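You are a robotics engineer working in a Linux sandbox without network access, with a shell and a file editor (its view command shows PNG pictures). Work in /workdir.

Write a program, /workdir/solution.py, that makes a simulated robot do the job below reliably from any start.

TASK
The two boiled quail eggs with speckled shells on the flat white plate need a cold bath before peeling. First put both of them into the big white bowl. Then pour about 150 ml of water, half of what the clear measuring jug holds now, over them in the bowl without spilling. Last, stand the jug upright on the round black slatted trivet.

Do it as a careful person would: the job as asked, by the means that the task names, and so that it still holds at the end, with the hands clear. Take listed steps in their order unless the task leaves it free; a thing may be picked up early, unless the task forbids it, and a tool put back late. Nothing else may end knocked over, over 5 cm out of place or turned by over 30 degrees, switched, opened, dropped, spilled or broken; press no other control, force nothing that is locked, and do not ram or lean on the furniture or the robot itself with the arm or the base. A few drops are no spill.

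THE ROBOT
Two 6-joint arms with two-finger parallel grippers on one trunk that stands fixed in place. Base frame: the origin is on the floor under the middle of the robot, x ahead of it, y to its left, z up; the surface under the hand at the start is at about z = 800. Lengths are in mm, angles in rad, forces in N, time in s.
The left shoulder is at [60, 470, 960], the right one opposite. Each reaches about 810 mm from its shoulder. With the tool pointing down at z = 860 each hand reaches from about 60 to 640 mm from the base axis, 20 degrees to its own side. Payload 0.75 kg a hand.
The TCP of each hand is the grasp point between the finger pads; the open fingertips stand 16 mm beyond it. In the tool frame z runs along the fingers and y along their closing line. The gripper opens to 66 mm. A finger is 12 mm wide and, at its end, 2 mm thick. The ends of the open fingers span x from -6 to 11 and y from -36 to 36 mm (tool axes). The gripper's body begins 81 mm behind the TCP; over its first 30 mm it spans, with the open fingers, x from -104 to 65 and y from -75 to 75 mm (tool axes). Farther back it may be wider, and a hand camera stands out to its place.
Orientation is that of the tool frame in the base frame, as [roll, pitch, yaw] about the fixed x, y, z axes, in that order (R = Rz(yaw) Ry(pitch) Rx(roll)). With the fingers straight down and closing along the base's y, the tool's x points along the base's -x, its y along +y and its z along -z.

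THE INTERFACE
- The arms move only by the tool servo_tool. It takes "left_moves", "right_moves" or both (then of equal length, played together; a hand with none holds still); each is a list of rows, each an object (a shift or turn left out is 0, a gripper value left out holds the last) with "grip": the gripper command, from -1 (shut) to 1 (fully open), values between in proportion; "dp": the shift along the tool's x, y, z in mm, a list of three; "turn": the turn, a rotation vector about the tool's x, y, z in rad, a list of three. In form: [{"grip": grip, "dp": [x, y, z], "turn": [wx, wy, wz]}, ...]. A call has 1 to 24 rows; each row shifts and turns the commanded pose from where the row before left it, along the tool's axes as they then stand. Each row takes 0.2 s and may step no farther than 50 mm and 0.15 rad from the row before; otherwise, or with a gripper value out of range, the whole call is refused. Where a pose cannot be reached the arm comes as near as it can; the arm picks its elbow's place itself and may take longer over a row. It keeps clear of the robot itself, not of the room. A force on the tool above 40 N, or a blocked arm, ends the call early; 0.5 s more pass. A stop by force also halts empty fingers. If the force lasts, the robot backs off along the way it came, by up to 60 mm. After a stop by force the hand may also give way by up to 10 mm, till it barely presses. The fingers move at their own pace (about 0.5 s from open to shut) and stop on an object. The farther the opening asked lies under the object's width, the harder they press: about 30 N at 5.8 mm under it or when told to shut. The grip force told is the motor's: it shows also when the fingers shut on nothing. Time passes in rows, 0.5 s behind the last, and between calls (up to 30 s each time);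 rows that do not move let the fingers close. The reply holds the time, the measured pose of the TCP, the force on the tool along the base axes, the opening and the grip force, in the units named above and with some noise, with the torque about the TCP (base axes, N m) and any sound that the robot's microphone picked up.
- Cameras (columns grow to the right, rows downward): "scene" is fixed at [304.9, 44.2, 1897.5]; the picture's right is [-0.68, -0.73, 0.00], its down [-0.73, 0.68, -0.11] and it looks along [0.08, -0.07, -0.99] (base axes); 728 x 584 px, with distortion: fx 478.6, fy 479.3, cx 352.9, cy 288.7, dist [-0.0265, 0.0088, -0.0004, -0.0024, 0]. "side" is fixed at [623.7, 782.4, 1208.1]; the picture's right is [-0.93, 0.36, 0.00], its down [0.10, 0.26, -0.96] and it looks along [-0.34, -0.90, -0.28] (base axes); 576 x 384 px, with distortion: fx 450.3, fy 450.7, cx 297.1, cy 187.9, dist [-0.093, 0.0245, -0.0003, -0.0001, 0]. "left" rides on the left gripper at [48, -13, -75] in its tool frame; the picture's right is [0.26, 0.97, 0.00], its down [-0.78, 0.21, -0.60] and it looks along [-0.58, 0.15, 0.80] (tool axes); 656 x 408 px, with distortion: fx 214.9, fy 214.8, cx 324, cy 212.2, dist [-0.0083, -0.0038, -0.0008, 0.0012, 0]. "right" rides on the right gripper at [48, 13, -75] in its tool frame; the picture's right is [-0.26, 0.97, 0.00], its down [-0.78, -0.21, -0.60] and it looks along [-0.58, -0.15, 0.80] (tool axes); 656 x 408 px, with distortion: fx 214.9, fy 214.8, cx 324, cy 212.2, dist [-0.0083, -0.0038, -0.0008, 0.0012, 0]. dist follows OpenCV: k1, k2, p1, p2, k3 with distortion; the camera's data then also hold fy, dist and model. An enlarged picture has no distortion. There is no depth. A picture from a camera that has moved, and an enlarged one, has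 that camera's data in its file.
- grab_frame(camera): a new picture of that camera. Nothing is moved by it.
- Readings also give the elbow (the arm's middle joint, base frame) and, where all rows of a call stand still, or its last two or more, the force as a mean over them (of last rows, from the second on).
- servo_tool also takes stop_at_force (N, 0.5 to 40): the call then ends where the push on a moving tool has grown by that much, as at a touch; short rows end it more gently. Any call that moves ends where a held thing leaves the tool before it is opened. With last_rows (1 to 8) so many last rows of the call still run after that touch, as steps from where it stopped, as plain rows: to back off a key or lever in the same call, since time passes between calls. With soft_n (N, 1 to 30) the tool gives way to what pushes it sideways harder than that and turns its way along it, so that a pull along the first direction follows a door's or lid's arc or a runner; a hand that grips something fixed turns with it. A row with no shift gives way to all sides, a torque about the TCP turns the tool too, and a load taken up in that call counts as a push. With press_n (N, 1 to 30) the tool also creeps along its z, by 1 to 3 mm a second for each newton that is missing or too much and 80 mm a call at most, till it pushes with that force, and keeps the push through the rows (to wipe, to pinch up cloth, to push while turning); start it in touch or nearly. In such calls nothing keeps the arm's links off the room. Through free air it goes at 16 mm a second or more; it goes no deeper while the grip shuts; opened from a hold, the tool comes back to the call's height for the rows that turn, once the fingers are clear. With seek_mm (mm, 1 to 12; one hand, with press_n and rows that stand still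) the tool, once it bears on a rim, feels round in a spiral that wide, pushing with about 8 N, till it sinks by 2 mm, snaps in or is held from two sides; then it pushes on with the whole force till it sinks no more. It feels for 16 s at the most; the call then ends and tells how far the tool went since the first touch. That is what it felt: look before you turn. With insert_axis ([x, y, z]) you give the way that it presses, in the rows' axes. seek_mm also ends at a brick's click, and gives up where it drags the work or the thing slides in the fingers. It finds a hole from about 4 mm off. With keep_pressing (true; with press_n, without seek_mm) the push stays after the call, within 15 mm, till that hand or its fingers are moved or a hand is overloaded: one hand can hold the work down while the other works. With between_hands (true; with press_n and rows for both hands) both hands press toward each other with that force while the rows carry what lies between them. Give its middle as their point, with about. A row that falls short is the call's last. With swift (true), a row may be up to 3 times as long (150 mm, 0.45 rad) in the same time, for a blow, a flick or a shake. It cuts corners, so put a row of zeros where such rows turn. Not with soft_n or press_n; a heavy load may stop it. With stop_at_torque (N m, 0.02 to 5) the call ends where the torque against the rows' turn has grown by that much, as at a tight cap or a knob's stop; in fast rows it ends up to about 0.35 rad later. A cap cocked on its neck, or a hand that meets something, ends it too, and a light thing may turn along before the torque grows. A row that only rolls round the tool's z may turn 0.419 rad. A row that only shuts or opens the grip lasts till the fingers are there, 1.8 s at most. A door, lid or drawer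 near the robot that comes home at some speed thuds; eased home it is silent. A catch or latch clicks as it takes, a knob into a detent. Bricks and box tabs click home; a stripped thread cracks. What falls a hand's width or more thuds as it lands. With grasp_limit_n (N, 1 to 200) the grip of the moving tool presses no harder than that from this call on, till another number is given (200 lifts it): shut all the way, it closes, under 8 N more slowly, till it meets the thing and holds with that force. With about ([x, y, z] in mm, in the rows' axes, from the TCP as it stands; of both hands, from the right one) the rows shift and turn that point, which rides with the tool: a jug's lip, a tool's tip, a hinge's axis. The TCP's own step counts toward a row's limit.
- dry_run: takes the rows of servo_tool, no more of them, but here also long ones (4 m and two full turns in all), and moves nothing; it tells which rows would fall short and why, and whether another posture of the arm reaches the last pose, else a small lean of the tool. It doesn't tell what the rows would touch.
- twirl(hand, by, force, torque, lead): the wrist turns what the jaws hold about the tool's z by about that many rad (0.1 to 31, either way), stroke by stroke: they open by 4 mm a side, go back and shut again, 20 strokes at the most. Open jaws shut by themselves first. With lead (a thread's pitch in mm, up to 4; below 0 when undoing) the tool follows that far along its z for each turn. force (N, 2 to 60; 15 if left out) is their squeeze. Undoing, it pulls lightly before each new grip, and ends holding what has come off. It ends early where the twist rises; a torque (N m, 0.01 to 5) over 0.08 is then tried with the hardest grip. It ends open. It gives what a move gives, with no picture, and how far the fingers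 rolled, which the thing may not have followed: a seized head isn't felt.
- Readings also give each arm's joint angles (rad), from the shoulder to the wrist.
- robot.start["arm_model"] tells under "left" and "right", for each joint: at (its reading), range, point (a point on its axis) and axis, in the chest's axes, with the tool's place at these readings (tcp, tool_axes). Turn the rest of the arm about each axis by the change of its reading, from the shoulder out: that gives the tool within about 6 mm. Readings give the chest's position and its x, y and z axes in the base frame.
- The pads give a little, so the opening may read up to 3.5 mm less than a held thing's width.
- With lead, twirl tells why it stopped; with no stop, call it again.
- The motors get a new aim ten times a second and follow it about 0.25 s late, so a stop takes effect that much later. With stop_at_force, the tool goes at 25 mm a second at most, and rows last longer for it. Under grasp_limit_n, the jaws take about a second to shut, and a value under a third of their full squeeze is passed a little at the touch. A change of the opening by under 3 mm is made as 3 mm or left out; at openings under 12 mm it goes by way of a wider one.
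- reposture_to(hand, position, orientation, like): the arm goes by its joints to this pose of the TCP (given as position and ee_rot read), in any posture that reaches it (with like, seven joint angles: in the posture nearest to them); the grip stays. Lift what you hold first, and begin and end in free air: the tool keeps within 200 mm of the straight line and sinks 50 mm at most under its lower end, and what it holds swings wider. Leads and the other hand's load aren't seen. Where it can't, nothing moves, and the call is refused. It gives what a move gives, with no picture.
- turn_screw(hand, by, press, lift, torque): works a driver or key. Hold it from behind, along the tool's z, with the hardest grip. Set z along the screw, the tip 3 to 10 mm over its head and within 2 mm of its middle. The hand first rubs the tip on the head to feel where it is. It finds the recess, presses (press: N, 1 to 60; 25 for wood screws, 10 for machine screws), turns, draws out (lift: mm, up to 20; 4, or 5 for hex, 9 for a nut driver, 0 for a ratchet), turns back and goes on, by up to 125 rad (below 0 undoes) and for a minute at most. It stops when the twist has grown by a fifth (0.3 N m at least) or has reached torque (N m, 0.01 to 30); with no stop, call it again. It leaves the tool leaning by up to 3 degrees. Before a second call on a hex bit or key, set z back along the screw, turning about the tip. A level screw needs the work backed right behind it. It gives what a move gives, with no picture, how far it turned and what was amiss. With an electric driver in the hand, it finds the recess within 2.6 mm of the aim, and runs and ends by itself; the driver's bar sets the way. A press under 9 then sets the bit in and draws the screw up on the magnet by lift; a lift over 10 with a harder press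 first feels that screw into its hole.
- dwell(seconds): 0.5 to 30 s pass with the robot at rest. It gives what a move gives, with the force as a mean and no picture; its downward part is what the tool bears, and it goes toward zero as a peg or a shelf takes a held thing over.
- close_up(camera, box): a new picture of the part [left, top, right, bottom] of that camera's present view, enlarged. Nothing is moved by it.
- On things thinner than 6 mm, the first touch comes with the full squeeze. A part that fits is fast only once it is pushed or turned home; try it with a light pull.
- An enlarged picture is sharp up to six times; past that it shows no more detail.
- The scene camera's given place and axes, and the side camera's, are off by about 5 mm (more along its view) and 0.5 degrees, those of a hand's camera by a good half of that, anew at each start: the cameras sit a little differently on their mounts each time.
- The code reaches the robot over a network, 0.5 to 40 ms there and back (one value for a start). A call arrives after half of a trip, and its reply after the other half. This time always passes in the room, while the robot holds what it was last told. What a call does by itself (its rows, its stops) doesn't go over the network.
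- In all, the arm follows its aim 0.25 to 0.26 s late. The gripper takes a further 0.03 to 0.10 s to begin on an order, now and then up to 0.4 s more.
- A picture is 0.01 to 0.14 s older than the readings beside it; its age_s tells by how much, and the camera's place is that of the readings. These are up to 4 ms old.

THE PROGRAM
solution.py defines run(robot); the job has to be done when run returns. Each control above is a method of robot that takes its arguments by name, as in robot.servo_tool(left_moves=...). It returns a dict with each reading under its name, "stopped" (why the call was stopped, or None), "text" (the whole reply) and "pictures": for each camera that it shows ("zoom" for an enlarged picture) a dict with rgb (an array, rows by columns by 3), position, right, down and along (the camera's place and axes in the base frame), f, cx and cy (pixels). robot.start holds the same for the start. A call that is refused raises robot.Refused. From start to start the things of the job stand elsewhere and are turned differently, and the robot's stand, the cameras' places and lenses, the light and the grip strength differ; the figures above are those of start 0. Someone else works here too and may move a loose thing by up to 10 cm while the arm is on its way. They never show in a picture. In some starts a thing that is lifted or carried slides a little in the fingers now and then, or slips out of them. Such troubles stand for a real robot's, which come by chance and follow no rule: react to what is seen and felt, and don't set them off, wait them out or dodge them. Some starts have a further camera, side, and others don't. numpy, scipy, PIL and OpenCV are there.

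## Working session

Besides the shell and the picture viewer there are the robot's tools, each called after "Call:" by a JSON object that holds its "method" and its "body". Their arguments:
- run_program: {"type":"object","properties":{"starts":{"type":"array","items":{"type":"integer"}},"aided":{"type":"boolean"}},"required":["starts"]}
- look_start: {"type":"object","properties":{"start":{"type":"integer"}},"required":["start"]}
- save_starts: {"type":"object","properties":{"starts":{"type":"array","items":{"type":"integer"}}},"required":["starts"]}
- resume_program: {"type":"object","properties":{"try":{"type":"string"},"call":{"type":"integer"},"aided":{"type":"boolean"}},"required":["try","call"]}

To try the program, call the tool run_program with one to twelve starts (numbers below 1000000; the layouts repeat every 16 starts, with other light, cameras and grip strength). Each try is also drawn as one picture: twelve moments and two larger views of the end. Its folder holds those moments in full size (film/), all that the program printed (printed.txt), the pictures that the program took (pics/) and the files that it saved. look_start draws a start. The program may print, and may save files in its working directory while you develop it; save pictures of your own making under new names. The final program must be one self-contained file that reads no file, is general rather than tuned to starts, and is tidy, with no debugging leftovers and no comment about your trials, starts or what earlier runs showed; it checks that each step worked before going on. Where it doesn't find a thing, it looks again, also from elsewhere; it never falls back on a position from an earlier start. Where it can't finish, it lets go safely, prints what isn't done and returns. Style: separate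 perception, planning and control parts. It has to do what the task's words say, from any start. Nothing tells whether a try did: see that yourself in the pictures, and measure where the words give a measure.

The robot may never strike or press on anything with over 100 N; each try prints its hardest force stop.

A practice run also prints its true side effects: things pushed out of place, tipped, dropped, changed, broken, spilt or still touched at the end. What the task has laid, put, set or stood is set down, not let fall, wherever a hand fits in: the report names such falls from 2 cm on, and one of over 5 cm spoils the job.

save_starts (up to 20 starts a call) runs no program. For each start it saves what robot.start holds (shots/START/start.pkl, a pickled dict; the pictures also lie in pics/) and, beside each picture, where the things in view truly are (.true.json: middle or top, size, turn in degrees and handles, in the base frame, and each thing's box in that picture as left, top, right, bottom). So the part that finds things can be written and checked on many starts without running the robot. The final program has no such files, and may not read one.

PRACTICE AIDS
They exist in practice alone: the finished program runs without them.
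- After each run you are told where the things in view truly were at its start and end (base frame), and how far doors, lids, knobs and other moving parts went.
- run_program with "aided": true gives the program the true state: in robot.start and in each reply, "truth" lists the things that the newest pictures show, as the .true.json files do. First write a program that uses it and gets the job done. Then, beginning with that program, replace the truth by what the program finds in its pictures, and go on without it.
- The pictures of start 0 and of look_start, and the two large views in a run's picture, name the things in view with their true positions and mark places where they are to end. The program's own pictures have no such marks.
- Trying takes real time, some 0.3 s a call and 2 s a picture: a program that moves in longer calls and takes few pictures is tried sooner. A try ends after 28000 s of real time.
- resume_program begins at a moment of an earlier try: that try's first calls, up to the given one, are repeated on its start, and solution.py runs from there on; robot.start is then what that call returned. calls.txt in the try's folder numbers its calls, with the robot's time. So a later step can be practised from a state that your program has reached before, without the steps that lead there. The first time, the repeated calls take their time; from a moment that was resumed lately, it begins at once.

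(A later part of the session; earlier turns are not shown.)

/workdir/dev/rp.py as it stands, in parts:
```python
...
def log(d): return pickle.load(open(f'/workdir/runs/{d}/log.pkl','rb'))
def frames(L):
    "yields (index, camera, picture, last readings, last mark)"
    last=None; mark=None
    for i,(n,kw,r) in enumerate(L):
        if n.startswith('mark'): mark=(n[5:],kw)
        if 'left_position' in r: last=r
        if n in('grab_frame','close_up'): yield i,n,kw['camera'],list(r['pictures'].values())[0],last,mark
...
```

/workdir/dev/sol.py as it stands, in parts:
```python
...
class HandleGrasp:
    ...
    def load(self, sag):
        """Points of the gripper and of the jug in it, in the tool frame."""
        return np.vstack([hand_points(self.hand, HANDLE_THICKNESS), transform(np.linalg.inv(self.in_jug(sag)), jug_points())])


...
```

```bash
cd /workdir/dev; cat src/30_planning.py
```

```text
# ---------------------------------------------------------------------------------------------
# Planning
# ---------------------------------------------------------------------------------------------

def wrist_of(poses):
    return poses[..., :3, 3] - HAND_LENGTH * poses[..., :3, 2]


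def joints_for(hand, poses):
    """Joint angles for each pose, elbow up and wrist bent forward; out of reach the arm is straight."""
    wrist = wrist_of(poses) - SHOULDERS[hand]
    reach = np.linalg.norm(wrist, axis=-1)

    def corner(a, b, opposite):
        return np.arccos(np.clip((a * a + b * b - opposite * opposite) / (2 * a * b), -1, 1))

    waist = bearing(wrist)
    shoulder = np.arccos(wrist[..., 2] / reach) - corner(UPPER_ARM, reach, FOREARM) - ELBOW_BEND
    elbow = np.pi - corner(UPPER_ARM, FOREARM, reach) + ELBOW_BEND
    forearm = rot('z', waist) @ rot('y', shoulder + elbow - np.pi / 2)
    m = np.swapaxes(forearm, -1, -2) @ poses[..., :3, :3] @ rot('y', -np.pi / 2)
    return np.stack([waist, shoulder, elbow, np.arctan2(m[..., 1, 0], -m[..., 2, 0]),
                     np.arccos(np.clip(m[..., 0, 0], -1, 1)), np.arctan2(m[..., 0, 1], m[..., 0, 2])], -1)


def elbow_for(hand, joints):
    lean = joints[..., 1:2] + ELBOW_BEND
    return SHOULDERS[hand] + UPPER_ARM * (np.sin(lean) * direction(joints[..., 0]) + np.cos(lean) * UP)


def pose_for(hand, joints):
    forearm = rot('z', joints[0]) @ rot('y', joints[1] + joints[2] - np.pi / 2)
    axes = forearm @ rot('x', joints[3]) @ rot('y', joints[4]) @ rot('x', joints[5]) @ rot('y', np.pi / 2)
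    return pose(elbow_for(hand, joints) + FOREARM * forearm[:, 0] + HAND_LENGTH * axes[:, 2], axes)


def arm_balls(hand, poses):
    """Centres and radii of balls that cover the wrist, the forearm and the upper arm."""
    wrist, elbow = wrist_of(poses), elbow_for(hand, joints_for(hand, poses))
    chains = [(poses[:, :3, 3] - 125 * poses[:, :3, 2], wrist, 3), (wrist, elbow, 7), (elbow, SHOULDERS[hand], 6)]
    centres = np.stack([a + t * (b - a) for a, b, n in chains for t in np.arange(n) / n], 1)
    return centres, np.full(centres.shape[1], 34.0)


def hand_points(hand, opening):
    """Points on the gripper's surface in the tool frame."""
    side = 1 if hand == 'right' else -1
    grid = itertools.product
    rail = [*grid((-20, 0, 20), np.linspace(-75, 75, 9), [-81]), *grid((-32, 32), np.linspace(-75, 75, 9), (-92, -104))]
    camera = [(x, 13 * side + y, z) for (x, z), y in grid([(44, -84), (58, -71), (66, -84), (52, -96)], (-12, 12))]
    mount = [(x, y, z) for (x, z), y in grid([(-97, -100), (-104, -124), (-78, -108), (-58, -116), (-64, -142)], (-22, 0, 22))]
    return np.vstack([finger_points(opening, -1), finger_points(opening, 1), rail, camera, mount])


def jug_points():
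    """Points on the jug's surface in its own frame."""
    rings = [circle(h * UP, np.interp(h, [0, JUG_HEIGHT], [JUG_BASE_RADIUS, JUG_RADIUS]), 16)
             for h in np.linspace(0, JUG_HEIGHT, 6)]
    handle = list(itertools.product([-HANDLE_RADIUS - 5], (-11, 11), (35, 60, 85, 110, 130)))
    return np.vstack([*rings, handle, LIP])


def post(radius, top):
    return [(0, top), (radius, top), (radius + 1, COUNTER)]


def obstacles(world, with_jug=True):
    """The round things that stand about, each as its axis and its profile."""
    things = [(world.bowl, BOWL_PROFILE), (world.plate, PLATE_PROFILE)]
    things += [(cup, post(CUP_RADIUS + 1, CUP_RIM + 2)) for cup in world.cups]
    if with_jug and world.jug is not None:
        things.append((world.jug[:3, 3], post(JUG_RADIUS + SPOUT_LENGTH, world.jug[2, 3] + JUG_HEIGHT)))
        things.append((world.jug[:3, 3] - 82 * world.jug[:3, 0], post(22, world.jug[2, 3] + JUG_HEIGHT - 8)))
    return [thing for thing in things if thing[0] is not None]


def gap_to(points, things):
    """For each point, the distance to the nearest of the things; below zero inside one."""
    gap = np.full(points.shape[:-1], np.inf)
    for axis, profile in things:
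        corners = np.array(profile, float)
        radius = span(points, axis)
        near = (radius < corners[-1, 0] + 80) & (points[..., 2] < corners[:, 1].max() + 80)
        flat = np.stack([radius[near], points[..., 2][near]], -1)[:, None]
        start, edge = corners[:-1], np.diff(corners, axis=0)
        along = np.clip(((flat - start) * edge).sum(-1) / (edge * edge).sum(-1), 0, 1)
        distance = np.linalg.norm(flat - start - along[..., None] * edge, axis=-1).min(-1)
        inside = flat[:, 0, 1] < np.interp(flat[:, 0, 0], *corners.T, right=-np.inf)
        gap[near] = np.minimum(gap[near], np.where(inside, -distance, distance))
    return gap


def clearance(hand, poses, carried, things):
    """The least distance of the arm, and of points `carried` in its tool frame, from the things and the robot."""
    points = transform(poses, carried)
    balls, radii = arm_balls(hand, poses)
    stand = np.maximum(points[..., 0] - STAND_FRONT, points[..., 2] - STAND_TOP)
    bases = [(shoulder, post(85, 1010)) for shoulder in SHOULDERS.values()]
    bases.append((park_pose('left' if hand == 'right' else 'right')[:3, 3], post(125, 1400)))
    upper_arm = np.linalg.norm(points[:, :, None] - balls[:, None, -6:], axis=-1) - 45
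    return min(gap_to(points, things + bases).min(), (gap_to(balls, things) - radii).min(), stand.min(), upper_arm.min())


def strain(hand, poses):
    """0 for a way on which the arm is at ease, more near its limits, infinite past them."""
    poses = np.asarray(poses)
    joints = joints_for(hand, poses)
    reach = np.linalg.norm(wrist_of(poses) - SHOULDERS[hand], axis=-1)
    margins = [(592 - reach.max()) / 40, (1.17 - joints[:, 1].max()) / 0.1, (2.95 - joints[:, 2].max()) / 0.25,
               (joints[:, 4].min() - 0.2) / 0.3, (2.12 - joints[:, 4].max()) / 0.15,
               (2.95 - abs(joints[:, [3, 5]]).max()) / 0.3, (2.4 - abs(joints[:, 0]).max()) / 0.3]
    if len(poses) > 1 and abs(np.diff(joints, axis=0)).max() > 1.5:
        return np.inf
    return sum(shortfall(margin) for margin in margins)


def shortfall(margin):
    return np.inf if margin < 0 else (1 - min(margin, 1)) ** 2


def way_cost(hand, poses, carried, things, least=6.0):
    cost = strain(hand, poses)
    if np.isfinite(cost):
        cost += 2 * shortfall((clearance(hand, np.asarray(poses), carried, things) - least) / 22)
    return cost


def cheapest(options):
    """The (cost, choice) pairs that can be done, the best first."""
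    return sorted((option for option in options if np.isfinite(option[0])), key=lambda option: option[0])


def park_pose(hand):
    """Folded back over the robot's stand, out of the overhead camera's way."""
    waist = 1.66 if hand == 'right' else -1.66
    return pose(at_height(SHOULDERS[hand] + 290 * direction(waist), 1130), pointing_down(waist))


def joint_way(hand, start, goal, carried, things):
    """Poses of an even move of all joints, arched upward as far as the things below need; or None."""
    first, last = joints_for(hand, np.array([start, goal]))
    least = min(25, clearance(hand, np.array([start, goal]), carried, things) - 1)
    count = int(max(abs(last - first) / (0.07, 0.07, 0.07, 0.12, 0.1, 0.12))) + 3
    for arch in (0.0, 0.15, 0.3, 0.5):
        poses = [pose_for(hand, first + t * (last - first) - np.sin(np.pi * t) * arch * np.eye(6)[1])
                 for t in np.linspace(0, 1, count)[1:]]
        if clearance(hand, np.array(poses), carried, things) >= least:
            return poses
    return None


EGG_IN_TOOL = np.array([2.0, 0.0, 7.5])
EGG_OPENING, EGG_RELEASE = 48.0, 38.0
EGG_CARRY_HEIGHT = 950.0


def egg_pose(centre, heading, pitch):
    axes = pointing_down(heading, pitch)
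    return pose(centre - axes @ EGG_IN_TOOL, axes)


def over(frame, height):
    return shifted(frame, (height - frame[2, 3]) * UP)


def egg_way_cost(world, hand, low, opening, others):
    """Cost of going straight down to a pose at which the fingertips are just above a dish's floor."""
    high = over(low, EGG_CARRY_HEIGHT)
    poses, points = np.array([high, *line(high, low, 40)]), hand_points(hand, opening)
    tips = points[:, 2] > -1
    cost = way_cost(hand, poses, points[~tips], obstacles(world), least=7)
    gap = gap_to(transform(low, points[tips]), obstacles(world)).min()
    nearest = gap_to(transform(low, points), [(egg.centre, post(16, egg.centre[2] + 12)) for egg in others]).min()
    return cost + shortfall((gap + 4) / 8) + 2 * shortfall((nearest + 3) / 14)


def egg_pick_options(world, hand, egg):
    """Ways to pinch an egg across its width, as (heading, pitch)."""
    others = [other for other in world.eggs if other is not egg]
    options = []
    for flip, skew, pitch in itertools.product((0, np.pi), (0, -0.3, 0.3, -0.6, 0.6), (0, -0.25, 0.25, 0.5)):
        heading = egg.yaw + flip + skew
        cost = egg_way_cost(world, hand, egg_pose(egg.centre, heading, pitch), EGG_OPENING, others)
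        options.append((cost + 3 * skew ** 2 + 2 * abs(pitch), (heading, pitch)))
    return cheapest(options)


def egg_place_options(world, hand):
    """Poses at which a held egg lies on the bowl's floor, beside the middle and clear of an egg already there."""
    others = [egg for egg in world.eggs if in_bowl(world, egg)]
    middle = at_height(world.bowl, BOWL_FLOOR + EGG_WIDTH / 2)
    outward = bearing(middle - SHOULDERS[hand])
    options = []
    for side, turn, pitch in itertools.product(angles(8), (0, -0.5, 0.5), (0, 0.25, 0.45, 0.6)):
        spot = middle + 23 * direction(outward + side)
        low = egg_pose(spot, outward + turn, pitch)
        room = min((span(spot, egg.centre) for egg in others), default=np.inf)
        cost = egg_way_cost(world, hand, low, EGG_RELEASE, others) + 2 * shortfall((room - 28) / 16)
        options.append((cost + 0.3 * abs(turn) + pitch + 0.2 * abs(np.cos(side)), low))
    return cheapest(options)


def in_bowl(world, egg):
    return span(egg.centre, world.bowl) < BOWL_RADIUS - 25


def plan_egg(world):
    """The hand, the egg and the (heading, pitch) of the easiest next move to the bowl; or None."""
    options = []
    for hand in SHOULDERS:
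        places = egg_place_options(world, hand)
        for egg in world.eggs:
            if places and not in_bowl(world, egg):
                options += [(places[0][0] + cost, (hand, egg, pick)) for cost, pick in egg_pick_options(world, hand, egg)[:1]]
    return cheapest(options)[0][1] if options else None


@dataclass(frozen=True)
class HandleGrasp:
    """A pinch across the thickness of the jug's handle, from one side and slantwise from above."""
    hand: str
    side: int
    pitch: float
    skew: float = 0.0
    flip: bool = True

    OPENING = 38.0

    def in_jug(self, sag=0.0):
        """The tool's pose in the jug's frame, when the jug has sagged by `sag` toward its spout."""
        axes = pointing_down(self.side * np.pi / 2 + self.skew, self.pitch) @ rot('z', np.pi * self.flip)
        return pose(np.array([-HANDLE_RADIUS - 1, 0, 88.0]) - 2 * axes[:, 2], rot('y', -sag) @ axes)

    def approach(self, jug):
        """The poses to look from, to start the last stretch from, and to pinch at."""
        pinch = jug @ self.in_jug()
        ready = shifted(pinch, -55 * pinch[:3, 2])
        return [shifted(ready, 90 * UP), ready, pinch]

    def load(self, sag):
        """Points of the gripper and of the jug in it, in the tool frame."""
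        return np.vstack([hand_points(self.hand, HANDLE_THICKNESS), transform(np.linalg.inv(self.in_jug(sag)), jug_points())])


SAG = 0.09
CARRY_HEIGHT = 935.0
HANDLE_GRASPS = [HandleGrasp(*choice) for choice in
                 itertools.product(SHOULDERS, (-1, 1), (0.87, 0.96, 1.08), (0.0, -0.12, 0.12), (False, True))]


def pouring_pose(target, heading, tilt):
    """The jug's pose at a tilt, with its lip just short of the target and its wall clear of the bowl's rim."""
    slope = tilt + 0.14
    height = BOWL_RIM + 36 * np.cos(tilt) ** 0.5 + min(146 * np.cos(slope), 100 / np.tan(slope))
    axes = rot('z', heading) @ rot('y', tilt)
    return pose(at_height(target - 20 * direction(heading), height) - axes @ LIP, axes)


def swing(hand, start, goal, long_way=False):
    """Poses that carry a jug upright from `start` to `goal`; it rises early and sinks late."""
    shoulder = SHOULDERS[hand]
    a, b = wrist_of(start) - shoulder, wrist_of(goal) - shoulder
    waist = wrap(bearing(b) - bearing(a))
    change = goal[:3, :3] @ start[:3, :3].T
    spin = wrap(bearing(change[:, 0]) - waist)
    spin = waist + spin - long_way * np.sign(spin) * 2 * np.pi
    rest = rotation_vector(start[:3, :3].T @ rot('z', -spin) @ goal[:3, :3])
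    count = int(max(np.linalg.norm(b - a) / 25, abs(spin) / 0.12)) + 2
    poses = []
    for t in np.linspace(0, 1, count):
        axes = rot('z', t * spin) @ start[:3, :3] @ rotation(t * rest)
        rise = t ** 4 if b[2] < a[2] else 1 - (1 - t) ** 4
        radius = (1 - t) * np.hypot(*a[:2]) + t * np.hypot(*b[:2])
        wrist = shoulder + radius * direction(bearing(a) + t * waist) + (a[2] + rise * (b[2] - a[2])) * UP
        poses.append(pose(wrist + HAND_LENGTH * axes[:, 2], axes))
    return poses


def carry_way(world, grasp, start, goal):
    """The better way round for a held jug, as (cost, poses)."""
    things, load = obstacles(world, with_jug=False), grasp.load(SAG)
    for long_way in (False, True):
        poses = swing(grasp.hand, start, goal, long_way)
        cost = way_cost(grasp.hand, poses, load, things, least=10)
        if np.isfinite(cost):
            return 0.3 * cost + 0.01 * len(poses), poses
    return np.inf, None


def lifted(grasp, jug, height=CARRY_HEIGHT):
    return shifted(jug, (height - jug[2, 3]) * UP) @ grasp.in_jug(SAG)


def rest_cost(world, grasp, jug, height, taking):
    """Cost of taking the jug from a pose, or leaving it there, by way of a height straight above it."""
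    look, ready, pinch = grasp.approach(jug)
    above = lifted(grasp, jug, height)
    away = look if taking else shifted(ready, 40 * UP)
    empty, loaded = [away, *line(away, ready, 45), *line(ready, pinch, 20)], [pinch, *line(pinch, above, 45)]
    if not np.isfinite(strain(grasp.hand, empty + loaded)):
        return np.inf
    things = obstacles(world, with_jug=False)
    return max(way_cost(grasp.hand, empty, hand_points(grasp.hand, grasp.OPENING), things),
               way_cost(grasp.hand, loaded, grasp.load(0), things))


def pour_options(world, grasp, eye):
    """Headings from which the jug can be tipped over the bowl while the water stays in view of `eye`."""
    things, load, held = obstacles(world, with_jug=False), grasp.load(SAG), grasp.in_jug(SAG)
    shore = circle(at_height(world.bowl, BOWL_FLOOR + 15), 70, 24)
    options = []
    for heading in angles(24):
        poses = np.array([pouring_pose(world.bowl, heading, tilt) @ held for tilt in np.linspace(0, 1.35, 10)])
        cost = way_cost(grasp.hand, poses, load, things, least=8)
        if np.isfinite(cost):
            balls, radii = arm_balls(grasp.hand, poses[-2:-1])
            gripper = transform(poses[-2], hand_points(grasp.hand, HANDLE_THICKNESS))
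            seen = in_sight(eye, shore, np.vstack([balls[0], gripper]), np.r_[radii, np.full(len(gripper), 14.0)])
            options.append((cost + 3 * shortfall((seen.mean() - 0.35) / 0.55), heading))
    return cheapest(options)


def in_sight(eye, points, centres, radii):
    """Which of the points are not hidden from the eye by any of the balls."""
    rays = points - eye
    rays /= np.linalg.norm(rays, axis=-1, keepdims=True)
    return (np.linalg.norm(np.cross((centres - eye)[None], rays[:, None]), axis=-1) > radii).all(1)


def trivet_options(world, grasp):
    """Poses on the trivet at which the jug can be left, each with the height to come in at."""
    inward = direction(bearing(SHOULDERS[grasp.hand] - world.trivet))
    options = []
    for yaw, offset in itertools.product(angles(36), (0.0, 16.0)):
        jug = pose(world.trivet + offset * inward, rot('z', yaw))
        if np.isfinite(strain(grasp.hand, [jug @ grasp.in_jug()])):
            for height, price in ((CARRY_HEIGHT, 0.0), (TRIVET_TOP + 55, 0.1)):
                options.append((rest_cost(world, grasp, jug, height, False) + price + offset / 25, (jug, height)))
    return cheapest(options)


@dataclass
class Leg:
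    """One spell of holding the jug: how it is taken, the heading to pour at (or None) and where it is left."""
    grasp: HandleGrasp
    heading: float
    rest: np.ndarray
    height: float


def grasp_price(grasp):
    return abs(grasp.pitch - 0.93) * 3 + abs(grasp.skew) * 6


def best_route(world, grasp, start, pours, rests):
    """The best (cost, leg) from the tool pose `start` by one of the pours (if any are given) to one of the rests."""
    held = grasp.in_jug(SAG)
    best = (np.inf, None)
    for pour_cost, heading in pours[:8] if pours is not None else [(0.0, None)]:
        via, cost = start, pour_cost
        if heading is not None:
            via = pouring_pose(world.bowl, heading, 0.0) @ held
            cost += carry_way(world, grasp, start, via)[0] if cost < best[0] else np.inf
        for price, (rest, height) in rests[:30]:
            if cost + price >= best[0] - 0.2:
                break
            total = cost + price + carry_way(world, grasp, via, lifted(grasp, rest, height))[0]
            if total < best[0]:
                best = (total, Leg(grasp, heading, rest, height))
    return best


def direct_leg(world, eye, pour):
    """The best (cost, leg) that ends on the trivet."""
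    best = (np.inf, None)
    takes = cheapest((rest_cost(world, grasp, world.jug, CARRY_HEIGHT, True) + grasp_price(grasp), grasp)
                     for grasp in HANDLE_GRASPS)
    for cost, grasp in takes:
        if cost >= best[0] - 0.3:
            break
        rests = trivet_options(world, grasp)
        if rests and cost + rests[0][0] < best[0]:
            pours = pour_options(world, grasp, eye) if pour else None
            more, leg = best_route(world, grasp, lifted(grasp, world.jug), pours, rests)
            if cost + more < best[0]:
                best = (cost + more, leg)
    return best
```

```bash
cd /workdir/dev; cat src/40_control.py; cat dbg.py x1.py mk.py rp.py tw.py
```

```text
# ---------------------------------------------------------------------------------------------
# Control
# ---------------------------------------------------------------------------------------------

class Trouble(Exception):
    """A step did not go as planned; the robot has to look again before it goes on."""


class Arm:
    """One arm. Goals are true poses; `error` (from the hand camera) and `lag` (from the readings) turn them into commands."""

    def __init__(self, robot, hand):
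        self.robot, self.hand = robot, hand
        self.note(robot.start)
        self.command = self.reading
        self.error, self.lag = np.zeros(6), np.zeros(6)

    def note(self, reply):
        axes = Rotation.from_euler('xyz', reply[self.hand + '_ee_rot']).as_matrix()
        self.reading = pose(reply[self.hand + '_position'], axes)
        self.opening = reply[self.hand + '_grip_width']

    @staticmethod
    def plus(frame, change):
        return pose(frame[:3, 3] + change[:3], rotation(change[3:]) @ frame[:3, :3])

    @staticmethod
    def difference(frame, other):
        return np.r_[frame[:3, 3] - other[:3, 3], rotation_vector(frame[:3, :3] @ other[:3, :3].T)]

    @property
    def pose(self):
        """Where the tool is believed to be."""
        return self.plus(self.reading, self.error)

    def correct(self, motion):
        """Takes over the error that the hand's camera has shown."""
        self.error = self.difference(motion @ self.reading, self.reading)

    def send(self, rows, **options):
        reply = self.robot.servo_tool(**{self.hand + '_moves': rows}, **options)
        self.note(reply)
        return reply

    def follow(self, goals, step=40.0, turn=0.13, **options):
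        """Moves through the poses, at most `step` and `turn` a row."""
        commands = [self.command]
        for goal in goals:
            commands += line(commands[-1], self.plus(self.plus(goal, -self.error), self.lag), step, turn)
        moves = [np.linalg.inv(a) @ b for a, b in zip(commands, commands[1:])]
        rows = [{'dp': move[:3, 3].tolist(), 'turn': rotation_vector(move[:3, :3]).tolist()} for move in moves]
        for first in range(0, len(rows), 24):
            reply = self.send(rows[first:first + 24], **options)
            self.command = commands[min(first + 24, len(rows))]
            if reply['stopped']:
                if 'now the measured' in reply['stopped']:
                    self.command, self.lag = self.reading, np.zeros(6)
                raise Trouble(f'the {self.hand} arm {reply["stopped"]}')

    def miss(self, goal):
        return self.difference(goal, self.pose)

    def take_up(self, goal, gain=0.8):
        """Adds to the command what the soft joints have left it short of the goal."""
        limit = np.array([22, 22, 26, 0.09, 0.09, 0.09])
        self.lag = np.clip(self.lag + gain * self.miss(goal), -limit, limit)

    def reach(self, goal, step=15.0, stages=1, tolerance=2.0, tries=3):
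        """Goes straight to the goal in stages, making up for the lag after each."""
        start = self.pose
        length = np.linalg.norm(goal[:3, 3] - start[:3, 3])
        for stage in line(start, goal, length / stages + 1e-3, np.inf)[:-1]:
            self.follow([stage], step, 0.07)
            self.take_up(stage)
        for _ in range(tries):
            self.follow([goal], step, 0.07)
            if np.linalg.norm(self.miss(goal)[:3]) < tolerance:
                break
            self.take_up(goal)

    def travel(self, goal, world):
        """Takes the empty hand through free air to a pose."""
        self.error, self.lag = np.zeros(6), np.zeros(6)
        way = joint_way(self.hand, self.command, goal, hand_points(self.hand, FULL_OPENING), obstacles(world))
        if way is None:
            raise Trouble(f'the {self.hand} arm has no free way')
        self.follow(way, 48, 0.145)

    def open_to(self, opening):
        self.send([{'grip': 2 * opening / FULL_OPENING - 1}])

    def close(self, force):
        self.send([{'grip': -1.0}], grasp_limit_n=force)
        self.wait(0.5)

    def wait(self, seconds):
        self.note(self.robot.dwell(seconds=seconds))

    def look(self, points=None):
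        """A picture from the hand's camera, enlarged on the points if any are given, with the fingers blanked out."""
        view = View(self.robot.grab_frame(camera=self.hand)['pictures'][self.hand])
        if points is not None:
            box = view.box_around(transform(self.reading @ np.linalg.inv(self.pose), points))
            view = View(self.robot.close_up(camera=self.hand, box=box)['pictures']['zoom'])
        for side in (-1, 1):
            view.hide(transform(self.reading, finger_points(self.opening, side)[:-4]))
        return view


class Overhead:
    """The fixed camera above the counter."""

    def __init__(self, robot):
        self.robot = robot
        self.view = View(robot.start['pictures']['scene'])

    def look(self):
        self.view = View(self.robot.grab_frame(camera='scene')['pictures']['scene'])
        return self.view

    def zoom(self, centre, radius):
        box = self.view.box_around(circle(centre, radius, 16))
        return View(self.robot.close_up(camera='scene', box=box)['pictures']['zoom'])

    def eggs(self, world):
        found = []
        if world.plate is not None:
            found += find_eggs(self.zoom(world.plate, 110), at_height(world.plate, PLATE_FLOOR + EGG_WIDTH / 2), 88)
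        floor = at_height(world.bowl, BOWL_FLOOR + EGG_WIDTH / 2)
        return found + find_eggs(self.zoom(floor, 110), floor, 75)

    def jug(self, view):
        for guess in jug_guesses(view):
            jug = fit_jug(self.zoom(guess, 115), guess)
            if jug is not None:
                return jug
        return None

    def trivet(self, view):
        for guess in trivet_guesses(view):
            trivet = fit_trivet(self.zoom(guess, 125), guess)
            if trivet is not None:
                return trivet
        return None


class Job:
    def __init__(self, robot):
        self.arms = {hand: Arm(robot, hand) for hand in SHOULDERS}
        self.overhead = Overhead(robot)
        self.world = World()

    def park(self):
        for arm in self.arms.values():
            if np.linalg.norm(arm.reading[:3, 3] - park_pose(arm.hand)[:3, 3]) > 30:
                arm.travel(park_pose(arm.hand), self.world)

    def survey(self):
        self.park()
        view = self.overhead.look()
        world = World(bowl=find_white_disc(view, BOWL_RADIUS, BOWL_RIM), plate=find_white_disc(view, PLATE_RADIUS, PLATE_RIM),
                      trivet=self.overhead.trivet(view), jug=self.overhead.jug(view))
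        world.cups = [cup for cup in find_cups(view) if world.jug is None or span(cup, world.jug[:3, 3]) > 80]
        world.eggs = self.overhead.eggs(world)
        self.world = world

    def sight_dish(self, arm, centre, radius):
        """Looks at a dish with the hand's camera; gives the picture, put right, and the hand's apparent error."""
        view = arm.look()
        motion = sight_dish(view, arm.reading[:3, 3], centre, radius)
        if motion is None:
            raise Trouble('the dish is not under the hand')
        view.move(motion)
        arm.correct(motion)
        return view

    def egg_in(self, view, egg, within):
        eggs = [found for found in find_eggs(view, egg.centre, 45) if span(found.centre, egg.centre) < within]
        if not eggs:
            raise Trouble('the egg is no longer where it was')
        return min(eggs, key=lambda found: span(found.centre, egg.centre))

    def pick_egg(self, arm, egg, heading, pitch):
        world = self.world
        arm.open_to(EGG_OPENING)
        arm.travel(over(egg_pose(egg.centre, heading, pitch), EGG_CARRY_HEIGHT), world)
        view = self.sight_dish(arm, world.plate, PLATE_RADIUS)
        egg = self.egg_in(view, egg, 20)
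        low = egg_pose(egg.centre, heading, pitch)
        arm.reach(shifted(low, 42 * UP), stages=2, tries=1)
        view = arm.look()
        view.move(arm.pose @ np.linalg.inv(arm.reading))
        egg = self.egg_in(view, egg, 15)
        low = egg_pose(egg.centre, heading, pitch)
        arm.reach(low, step=8, stages=2)
        arm.close(5)
        held = arm.opening
        arm.follow([over(low, EGG_CARRY_HEIGHT)], 20)
        if not 20 < arm.opening < 36:
            raise Trouble('the egg is not in the fingers')

    def place_egg(self, arm):
        world = self.world
        low = egg_place_options(world, arm.hand)[0][1]
        high = over(low, EGG_CARRY_HEIGHT)
        way = joint_way(arm.hand, arm.pose, high, hand_points(arm.hand, EGG_WIDTH), obstacles(world))
        arm.follow(way, 25)
        self.sight_dish(arm, world.bowl, BOWL_RADIUS)
        arm.reach(shifted(low, 2 * UP), step=12, stages=3)
        arm.open_to(EGG_RELEASE)
        arm.follow([shifted(low, 30 * UP)], 10)
        arm.follow([high], 30)


import pickle, traceback, time as _time
np.set_printoptions(precision=2, suppress=True, linewidth=200)
LOG = []
class Spy:
    def __init__(s, robot):
        s._r = robot; s.start = robot.start; s.Refused = robot.Refused; s.truth = {}; s.n = 0
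        LOG.append(('start', {}, robot.start))
    def __getattr__(s, name):
        f = getattr(s._r, name)
        def call(**kw):
            r = f(**kw); s.n += 1
            LOG.append((name, kw, r))
            if r.get('stopped'): print('   STOP', s.n, r['stopped'])
            if 'short' in r.get('text', ''): print('   SHORT', s.n, [l for l in r['text'].split('\n') if 'short' in l])
            return r
        return call
def mark(tag, **kw): LOG.append(('mark:' + tag, kw, {}))
def dump(): pickle.dump(LOG, open('log.pkl', 'wb'))
def true(name):
    for _, _, r in LOG[::-1]:
        t = [t for t in r.get('truth', []) if t['name'] == name]
        if t: return t
    return []
def traced(cls, name, after):
    f = getattr(cls, name)
    def g(self, *a, **k):
        r = f(self, *a, **k); after(self, r, *a, **k); return r
    setattr(cls, name, g)
def e6(v): return f'{v[:3].round(1)} {np.degrees(v[3:]).round(1)}'
traced(Arm, 'correct', lambda s, r, *a: print('  error', s.hand, e6(s.error), 'at', s.pose[:3, 3].round()))
traced(Arm, 'reach', lambda s, r, goal, **k: print('  reach', goal[:3, 3].round(), 'miss', e6(s.miss(goal)), 'lag', s.lag[:3].round()))
traced(Arm, 'close', lambda s, r, *a: print('  closed', s.opening))
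traced(Job, 'egg_in', lambda s, r, view, egg, within: print('  egg shift', (r.centre-egg.centre).round(1), round(np.degrees(wrap(2*(r.yaw-egg.yaw))/2))))
def run(robot):
    robot = Spy(robot); job = Job(robot)
    try:
        for k in range(2):
            job.survey(); w = job.world
            print('eggs', [e.centre.round() for e in w.eggs], 'bowl', w.bowl.round())
            hand, egg, (heading, pitch) = plan_egg(w); arm = job.arms[hand]
            print(hand, heading, pitch); mark('egg', world=w, hand=hand)
            try:
                job.pick_egg(arm, egg, heading, pitch); print('  held', arm.opening)
                job.place_egg(arm)
            except Trouble as e:
                print('TROUBLE', e); arm.follow([over(arm.pose, 960)])
        job.survey(); w = job.world
        print('eggs', [e.centre.round() for e in w.eggs], 'bowl', w.bowl.round())
        for flip in (False, True):
            takes = cheapest((rest_cost(w, g, w.jug, CARRY_HEIGHT, True) + grasp_price(g), g) for g in HANDLE_GRASPS if g.flip == flip)
            if not takes: continue
            g = takes[0][1]; arm = job.arms[g.hand]; print(takes[0])
            pinch = w.jug @ g.in_jug(); back = direction(bearing(pinch[:3, 2]))
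            arm.open_to(g.OPENING)
            first = True
            for name, b, u, h in ([('far', 70, 170, 90), ('high', 70, 90, 0), ('mid', 70, 40, 0), ('ready', 70, 0, 0)] if not flip else [('far', 70, 150, 0), ('high', 70, 90, 0), ('mid', 70, 40, 0), ('ready', 70, 0, 0)]):
                p = shifted(pinch, -b * pinch[:3, 2] + u * UP - h * back)
                if not np.isfinite(strain(g.hand, [p])): print('skip', name); continue
                if first: arm.travel(p, w); first = False
                else: arm.reach(p, step=25, tries=2)
                mark('jug', name=name, flip=flip, grasp=g, world=w, reading=arm.reading, opening=arm.opening)
                arm.look(transform(w.jug, jug_points() * 1.25 - [0, 0, 18]))
            arm.follow([shifted(arm.pose, 110 * UP)]); job.park()
    except Exception:
        traceback.print_exc()
    for i, (n, kw, r) in enumerate(LOG):
        for k, v in list(kw.items()):
            if hasattr(v, '__dataclass_fields__'): kw[k] = {a: ([vars(e) for e in b] if a == 'eggs' else b) for a, b in vars(v).items()}
    dump()
import glob,types,sys
def source(): return ''.join(open(f).read() for f in sorted(glob.glob('/workdir/dev/src/*.py')))
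def module():
    open('/workdir/dev/sol.py','w').write(source())
    import sol; return sol
if __name__=='__main__':
    s=source()
    for f in sys.argv[1:]: s+='\n\n'+open(f).read()
    open('/workdir/solution.py','w').write(s.rstrip()+'\n')
from tw import *
import cv2
from mont import mont
from scipy.spatial.transform import Rotation
np.set_printoptions(precision=2,suppress=True,linewidth=200)
def log(d): return pickle.load(open(f'/workdir/runs/{d}/log.pkl','rb'))
def frames(L):
    "yields (index, camera, picture, last readings, last mark)"
    last=None; mark=None
    for i,(n,kw,r) in enumerate(L):
        if n.startswith('mark'): mark=(n[5:],kw)
        if 'left_position' in r: last=r
        if n in('grab_frame','close_up'): yield i,n,kw['camera'],list(r['pictures'].values())[0],last,mark
def reading(r,h): return S.pose(r[h+'_position'],Rotation.from_euler('xyz',r[h+'_ee_rot']).as_matrix())
def handview(p,r,h):
    v=S.View(p)
    for s in (-1,1): v.hide(S.transform(reading(r,h),S.finger_points(r[h+'_grip_width'],s)[:-4]))
    return v
def bgr(v,p=None,g=1):
    im=np.nan_to_num(v.rgb,nan=-1); 
    if p is not None: im=np.where(im<0,p['rgb']*.7+np.array([0,0,50]),im)
    return np.clip(255*(np.maximum(im[...,::-1],0)/255)**g,0,255).astype(np.uint8).copy()
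def dots(im,v,P,c=(0,0,255),r=1):
    for q in v.project(P):
        if np.isfinite(q).all() and abs(q).max()<1e4: cv2.circle(im,tuple(q.round().astype(int)),r,c,-1)
def e6(v): return f'{v[:3].round(1)} {np.degrees(v[3:]).round(1)}'
import pickle,numpy as np,mk
S=mk.module()
TR=pickle.load(open('/workdir/dev/truth.pkl','rb'))
CUP={1:(530,-140),3:(580,-290),5:(530,-190),13:(530,-140)}
PL={3:(430,250),6:(380,100),10:(380,100)}
def world(i,yaw=None):
    T=TR[i]['T']; j=T['measuring jug'][0]; y=np.radians(j['yaw'] if yaw is None else yaw)
    c=np.array(j['centre'])-15*S.direction(y)
    cup=T['cup of peas'][0]['centre'][:2] if 'cup of peas' in T else CUP[i]
    pl=T['side plate'][0]['centre'] if 'side plate' in T else PL[i]
    w=S.World(bowl=S.at_height(T['serving bowl'][0]['centre'],S.BOWL_RIM),plate=S.at_height(pl,S.PLATE_RIM),trivet=S.at_height(T['trivet'][0]['centre'],818),
      jug=S.pose(S.at_height(c,800),S.rot('z',y+np.pi)),cups=[S.at_height(cup,874),S.at_height(np.add(cup,[125,-45]),874)],
      eggs=[S.Egg(np.array(e['centre']),np.radians(e['yaw'])) for e in T.get('quail egg',[])])
    return w,TR[i]['eye']
def show(cost,leg,w):
    if leg is None: return 'NONE'
    g=leg.grasp
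    return f"cost {cost:.2f} {g.hand} side {g.side} pitch {g.pitch} skew {g.skew} flip {g.flip} pour {None if leg.heading is None else round(np.degrees(leg.heading))} restyaw {np.degrees(S.bearing(leg.rest[:3,0])):.0f} off {S.span(leg.rest[:3,3],w.trivet):.0f} h {leg.height}"
```

```bash
cd /workdir/dev; cat t8.py t10.py mont.py t9.py t4.py; ls /workdir/runs; ls /workdir/runs/010_start0; python -c "
import pickle
TR=pickle.load(open('truth.pkl','rb'))
for i in range(16):
    T=TR[i]['T']; print(i,{k:[(np_:=[round(c) for c in t['centre'][:2]],round(t['yaw'])) for t in v] for k,v in T.items() if k in('measuring jug','serving bowl','trivet','side plate')})
"
```

```text
from rp import *
import sys
ims=[]
for d in sys.argv[1:]:
    for i,n,c,p,r,m in frames(log(d)):
        if c!='scene' and m[0]=='jug' and n=='close_up':
            v=handview(p,r,c); im=bgr(S.View(p),g=.8); w=m[1]['world']
            for cu in S.jug_top_curves(w['jug']): dots(im,v,cu[::3],(0,255,0))
            cv2.putText(im,f"{d} {i} {m[1]['name']} flip={m[1]['flip']}",(5,20),0,.6,(0,255,255),1)
            ims.append(im)
mont(ims,'m.png',4,500,312)
from rp import *
ims=[]
for d,ks in (('010_start1',(77,81)),('010_start3',(76,80)),('010_start0',(79,)),('010_start2',(71,))):
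    for i,n,c,p,r,m in frames(log(d)):
        if i in ks: ims.append(bgr(S.View(p),g=.8)[:260]); print(p['f'],p['rgb'].shape)
mont(ims,'m.png',2,1000,400)
import sys, cv2, numpy as np
def mont(files,out,cols=3,W=640,H=480):
    ims=[]
    for f in files:
        im=cv2.imread(f) if isinstance(f,str) else f
        s=min(W/im.shape[1],H/im.shape[0]); im=cv2.resize(im,None,fx=s,fy=s,interpolation=cv2.INTER_AREA if s<1 else cv2.INTER_CUBIC)
        c=np.zeros((H,W,3),np.uint8); c[:im.shape[0],:im.shape[1]]=im
        if isinstance(f,str): cv2.putText(c,f.split('/')[-1],(5,15),0,0.5,(0,255,255),1)
        ims.append(c)
    while len(ims)%cols: ims.append(ims[0]*0)
    cv2.imwrite(out,np.vstack([np.hstack(ims[i:i+cols]) for i in range(0,len(ims),cols)]))
if __name__=='__main__':
    mont(sys.argv[5:],sys.argv[1],int(sys.argv[2]),int(sys.argv[3]),int(sys.argv[4]))
from rp import *
import sys
L=log(sys.argv[1]); names=sys.argv[3].split(','); h=sys.argv[2]; prev=None
for i,(n,kw,r) in enumerate(L[:int(sys.argv[4])]):
    if 'truth' not in r: continue
    t=[(x['name'][:5],[int(v) for v in x['centre']],x.get('yaw'),x.get('tilt')) for x in r['truth'] if any(k in x['name'] for k in names)]
    if h+'_position' in r: print(i,n,r['time'],r[h+'_position'],r[h+'_force'],r[h+'_grip_width'],r[h+'_gripper_force'],t if t!=prev else '')
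    else: print(i,n,kw.get('camera'),t if t!=prev else '')
    prev=t
from tw import *
import time
base=S.HANDLE_GRASPS
for flip in (True,False):
  S.HANDLE_GRASPS=[S.replace(g,flip=flip) for g in base]
  for i in range(16):
    w,eye=world(i); t=time.time(); c,l=S.direct_leg(w,eye,True)
    n=S.cheapest((S.rest_cost(w,g,w.jug,S.CARRY_HEIGHT,True),g) for g in S.HANDLE_GRASPS)
    print(i,show(c,l,w),'takes',len(n),round(n[0][0],2) if n else '',round(time.time()-t,1))
002_start1
003_start1
004_start0
004_start1
004_start2
004_start3
004_start4
004_start5
004_start6
004_start7
005_start10
005_start11
005_start12
005_start13
005_start14
005_start15
005_start8
005_start9
006_start15
007_start15
008_start15
009_start12
010_start0
010_start1
010_start2
010_start3
calls.txt
film
film.png
log.pkl
pics
printed.txt
solution.py
0 {'serving bowl': [([363, -56], 1)], 'measuring jug': [([290, -310], -90)], 'trivet': [([651, -71], -152)], 'side plate': [([380, 200], -90)]}
1 {'serving bowl': [([370, 160], -90)], 'measuring jug': [([359, -106], 118)], 'trivet': [([616, 128], -1)], 'side plate': [([380, 400], -90)]}
2 {'serving bowl': [([370, -140], -90)], 'measuring jug': [([338, -384], -104)], 'trivet': [([638, -173], -49)], 'side plate': [([380, 100], -90)]}
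3 {'serving bowl': [([420, 10], -90)], 'measuring jug': [([396, -295], 46)], 'trivet': [([674, -79], 8)]}
4 {'serving bowl': [([370, -40], -90)], 'measuring jug': [([333, -348], -69)], 'trivet': [([621, -143], 76)], 'side plate': [([380, 200], -90)]}
5 {'serving bowl': [([370, 110], -90)], 'measuring jug': [([370, -164], -13)], 'trivet': [([659, 102], 96)], 'side plate': [([380, 350], -90)]}
6 {'serving bowl': [([370, -140], -90)], 'measuring jug': [([334, -424], -19)], 'trivet': [([694, -186], -12)]}
7 {'serving bowl': [([370, -40], -90)], 'measuring jug': [([336, -295], 100)], 'trivet': [([598, -108], -1)], 'side plate': [([380, 200], -90)]}
8 {'serving bowl': [([370, -140], -90)], 'measuring jug': [([337, -433], -20)], 'trivet': [([692, -216], -4)], 'side plate': [([380, 100], -90)]}
9 {'serving bowl': [([370, 60], -90)], 'measuring jug': [([362, -239], 149)], 'trivet': [([620, 20], 0)], 'side plate': [([380, 300], -90)]}
10 {'serving bowl': [([370, -140], -90)], 'measuring jug': [([370, -455], -91)], 'trivet': [([694, -188], -65)]}
11 {'serving bowl': [([381, -74], -7)], 'measuring jug': [([324, -338], 101)], 'trivet': [([647, -108], -93)], 'side plate': [([380, 200], -90)]}
12 {'serving bowl': [([370, 60], -90)], 'measuring jug': [([340, -177], 157)], 'trivet': [([631, 22], 84)], 'side plate': [([380, 300], -90)]}
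13 {'serving bowl': [([370, 150], -178)], 'measuring jug': [([352, -144], 77)], 'trivet': [([692, 124], -33)], 'side plate': [([380, 400], -90)]}
14 {'serving bowl': [([370, -40], -90)], 'measuring jug': [([335, -298], -137)], 'trivet': [([687, -101], -77)], 'side plate': [([380, 200], -90)]}
15 {'serving bowl': [([370, 10], -90)], 'measuring jug': [([365, -242], -146)], 'trivet': [([628, -37], -7)], 'side plate': [([380, 250], -90)]}
```

View /workdir/dev/m.png

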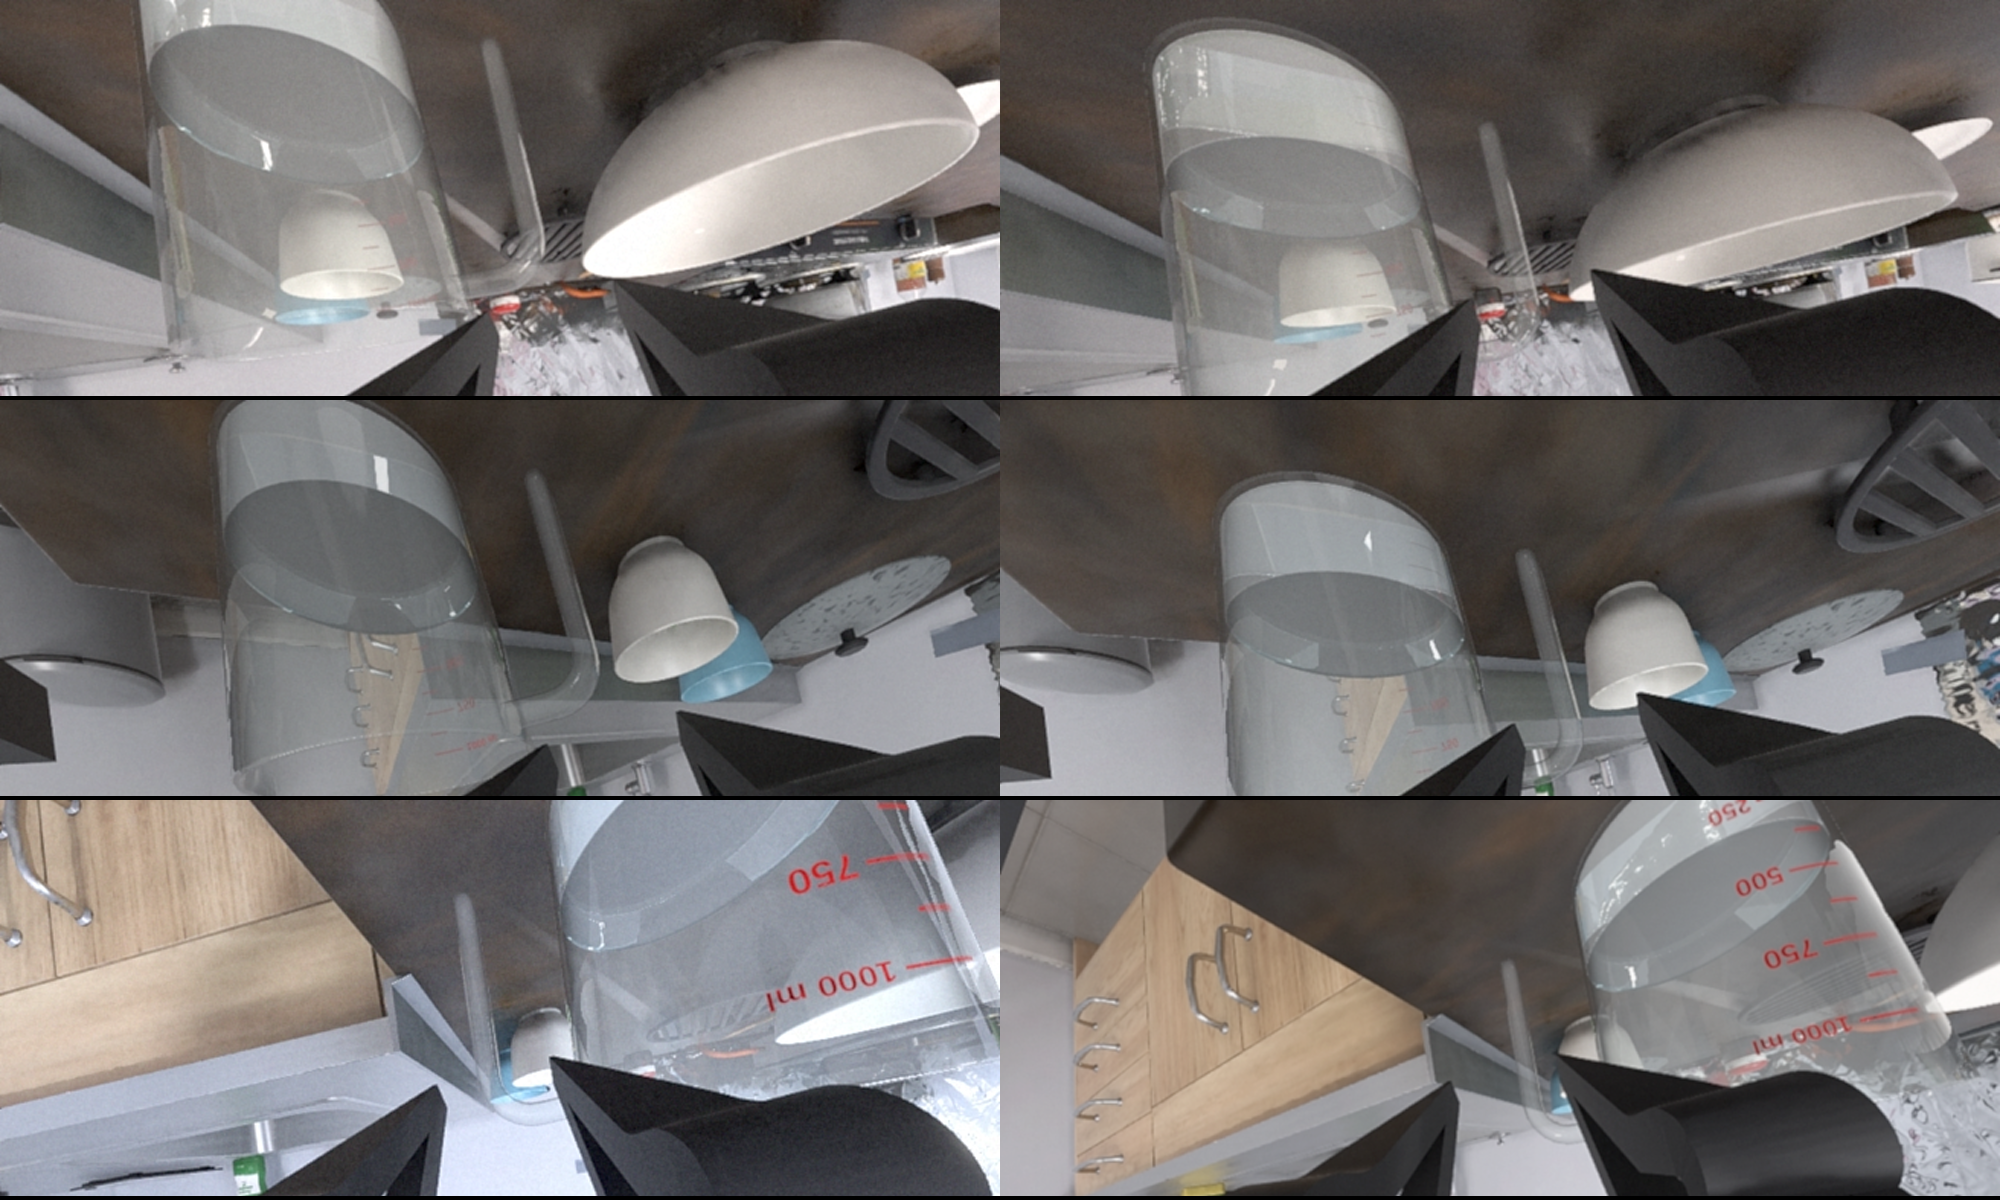

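```bash
cd /workdir/dev; python t8.py 010_start0 010_start1 010_start2 010_start3; python -c "
from rp import *
for d in range(4):
    print([(i,m[1]['name'],m[1]['flip'],m[1]['grasp']['hand'],m[1]['grasp']['side'],m[1]['grasp']['pitch']) for i,n,c,p,r,m in frames(log(f'010_start{d}')) if c!='scene' and m[0]=='jug' and n=='close_up'])
"
```

```text
[(70, 'high', False, 'right', -1, 0.87), (75, 'mid', False, 'right', -1, 0.87), (79, 'ready', False, 'right', -1, 0.87)]
[(67, 'far', False, 'right', 1, 0.96), (72, 'high', False, 'right', 1, 0.96), (77, 'mid', False, 'right', 1, 0.96), (81, 'ready', False, 'right', 1, 0.96), (88, 'far', True, 'right', 1, 0.96), (93, 'high', True, 'right', 1, 0.96), (98, 'mid', True, 'right', 1, 0.96), (102, 'ready', True, 'right', 1, 0.96)]
[(61, 'high', False, 'right', -1, 0.87), (66, 'mid', False, 'right', -1, 0.87), (71, 'ready', False, 'right', -1, 0.87)]
[(66, 'far', False, 'right', 1, 0.87), (71, 'high', False, 'right', 1, 0.87), (76, 'mid', False, 'right', 1, 0.87), (80, 'ready', False, 'right', 1, 0.87), (89, 'far', True, 'right', 1, 0.87), (94, 'high', True, 'right', 1, 0.87), (98, 'mid', True, 'right', 1, 0.87), (102, 'ready', True, 'right', 1, 0.87)]
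```

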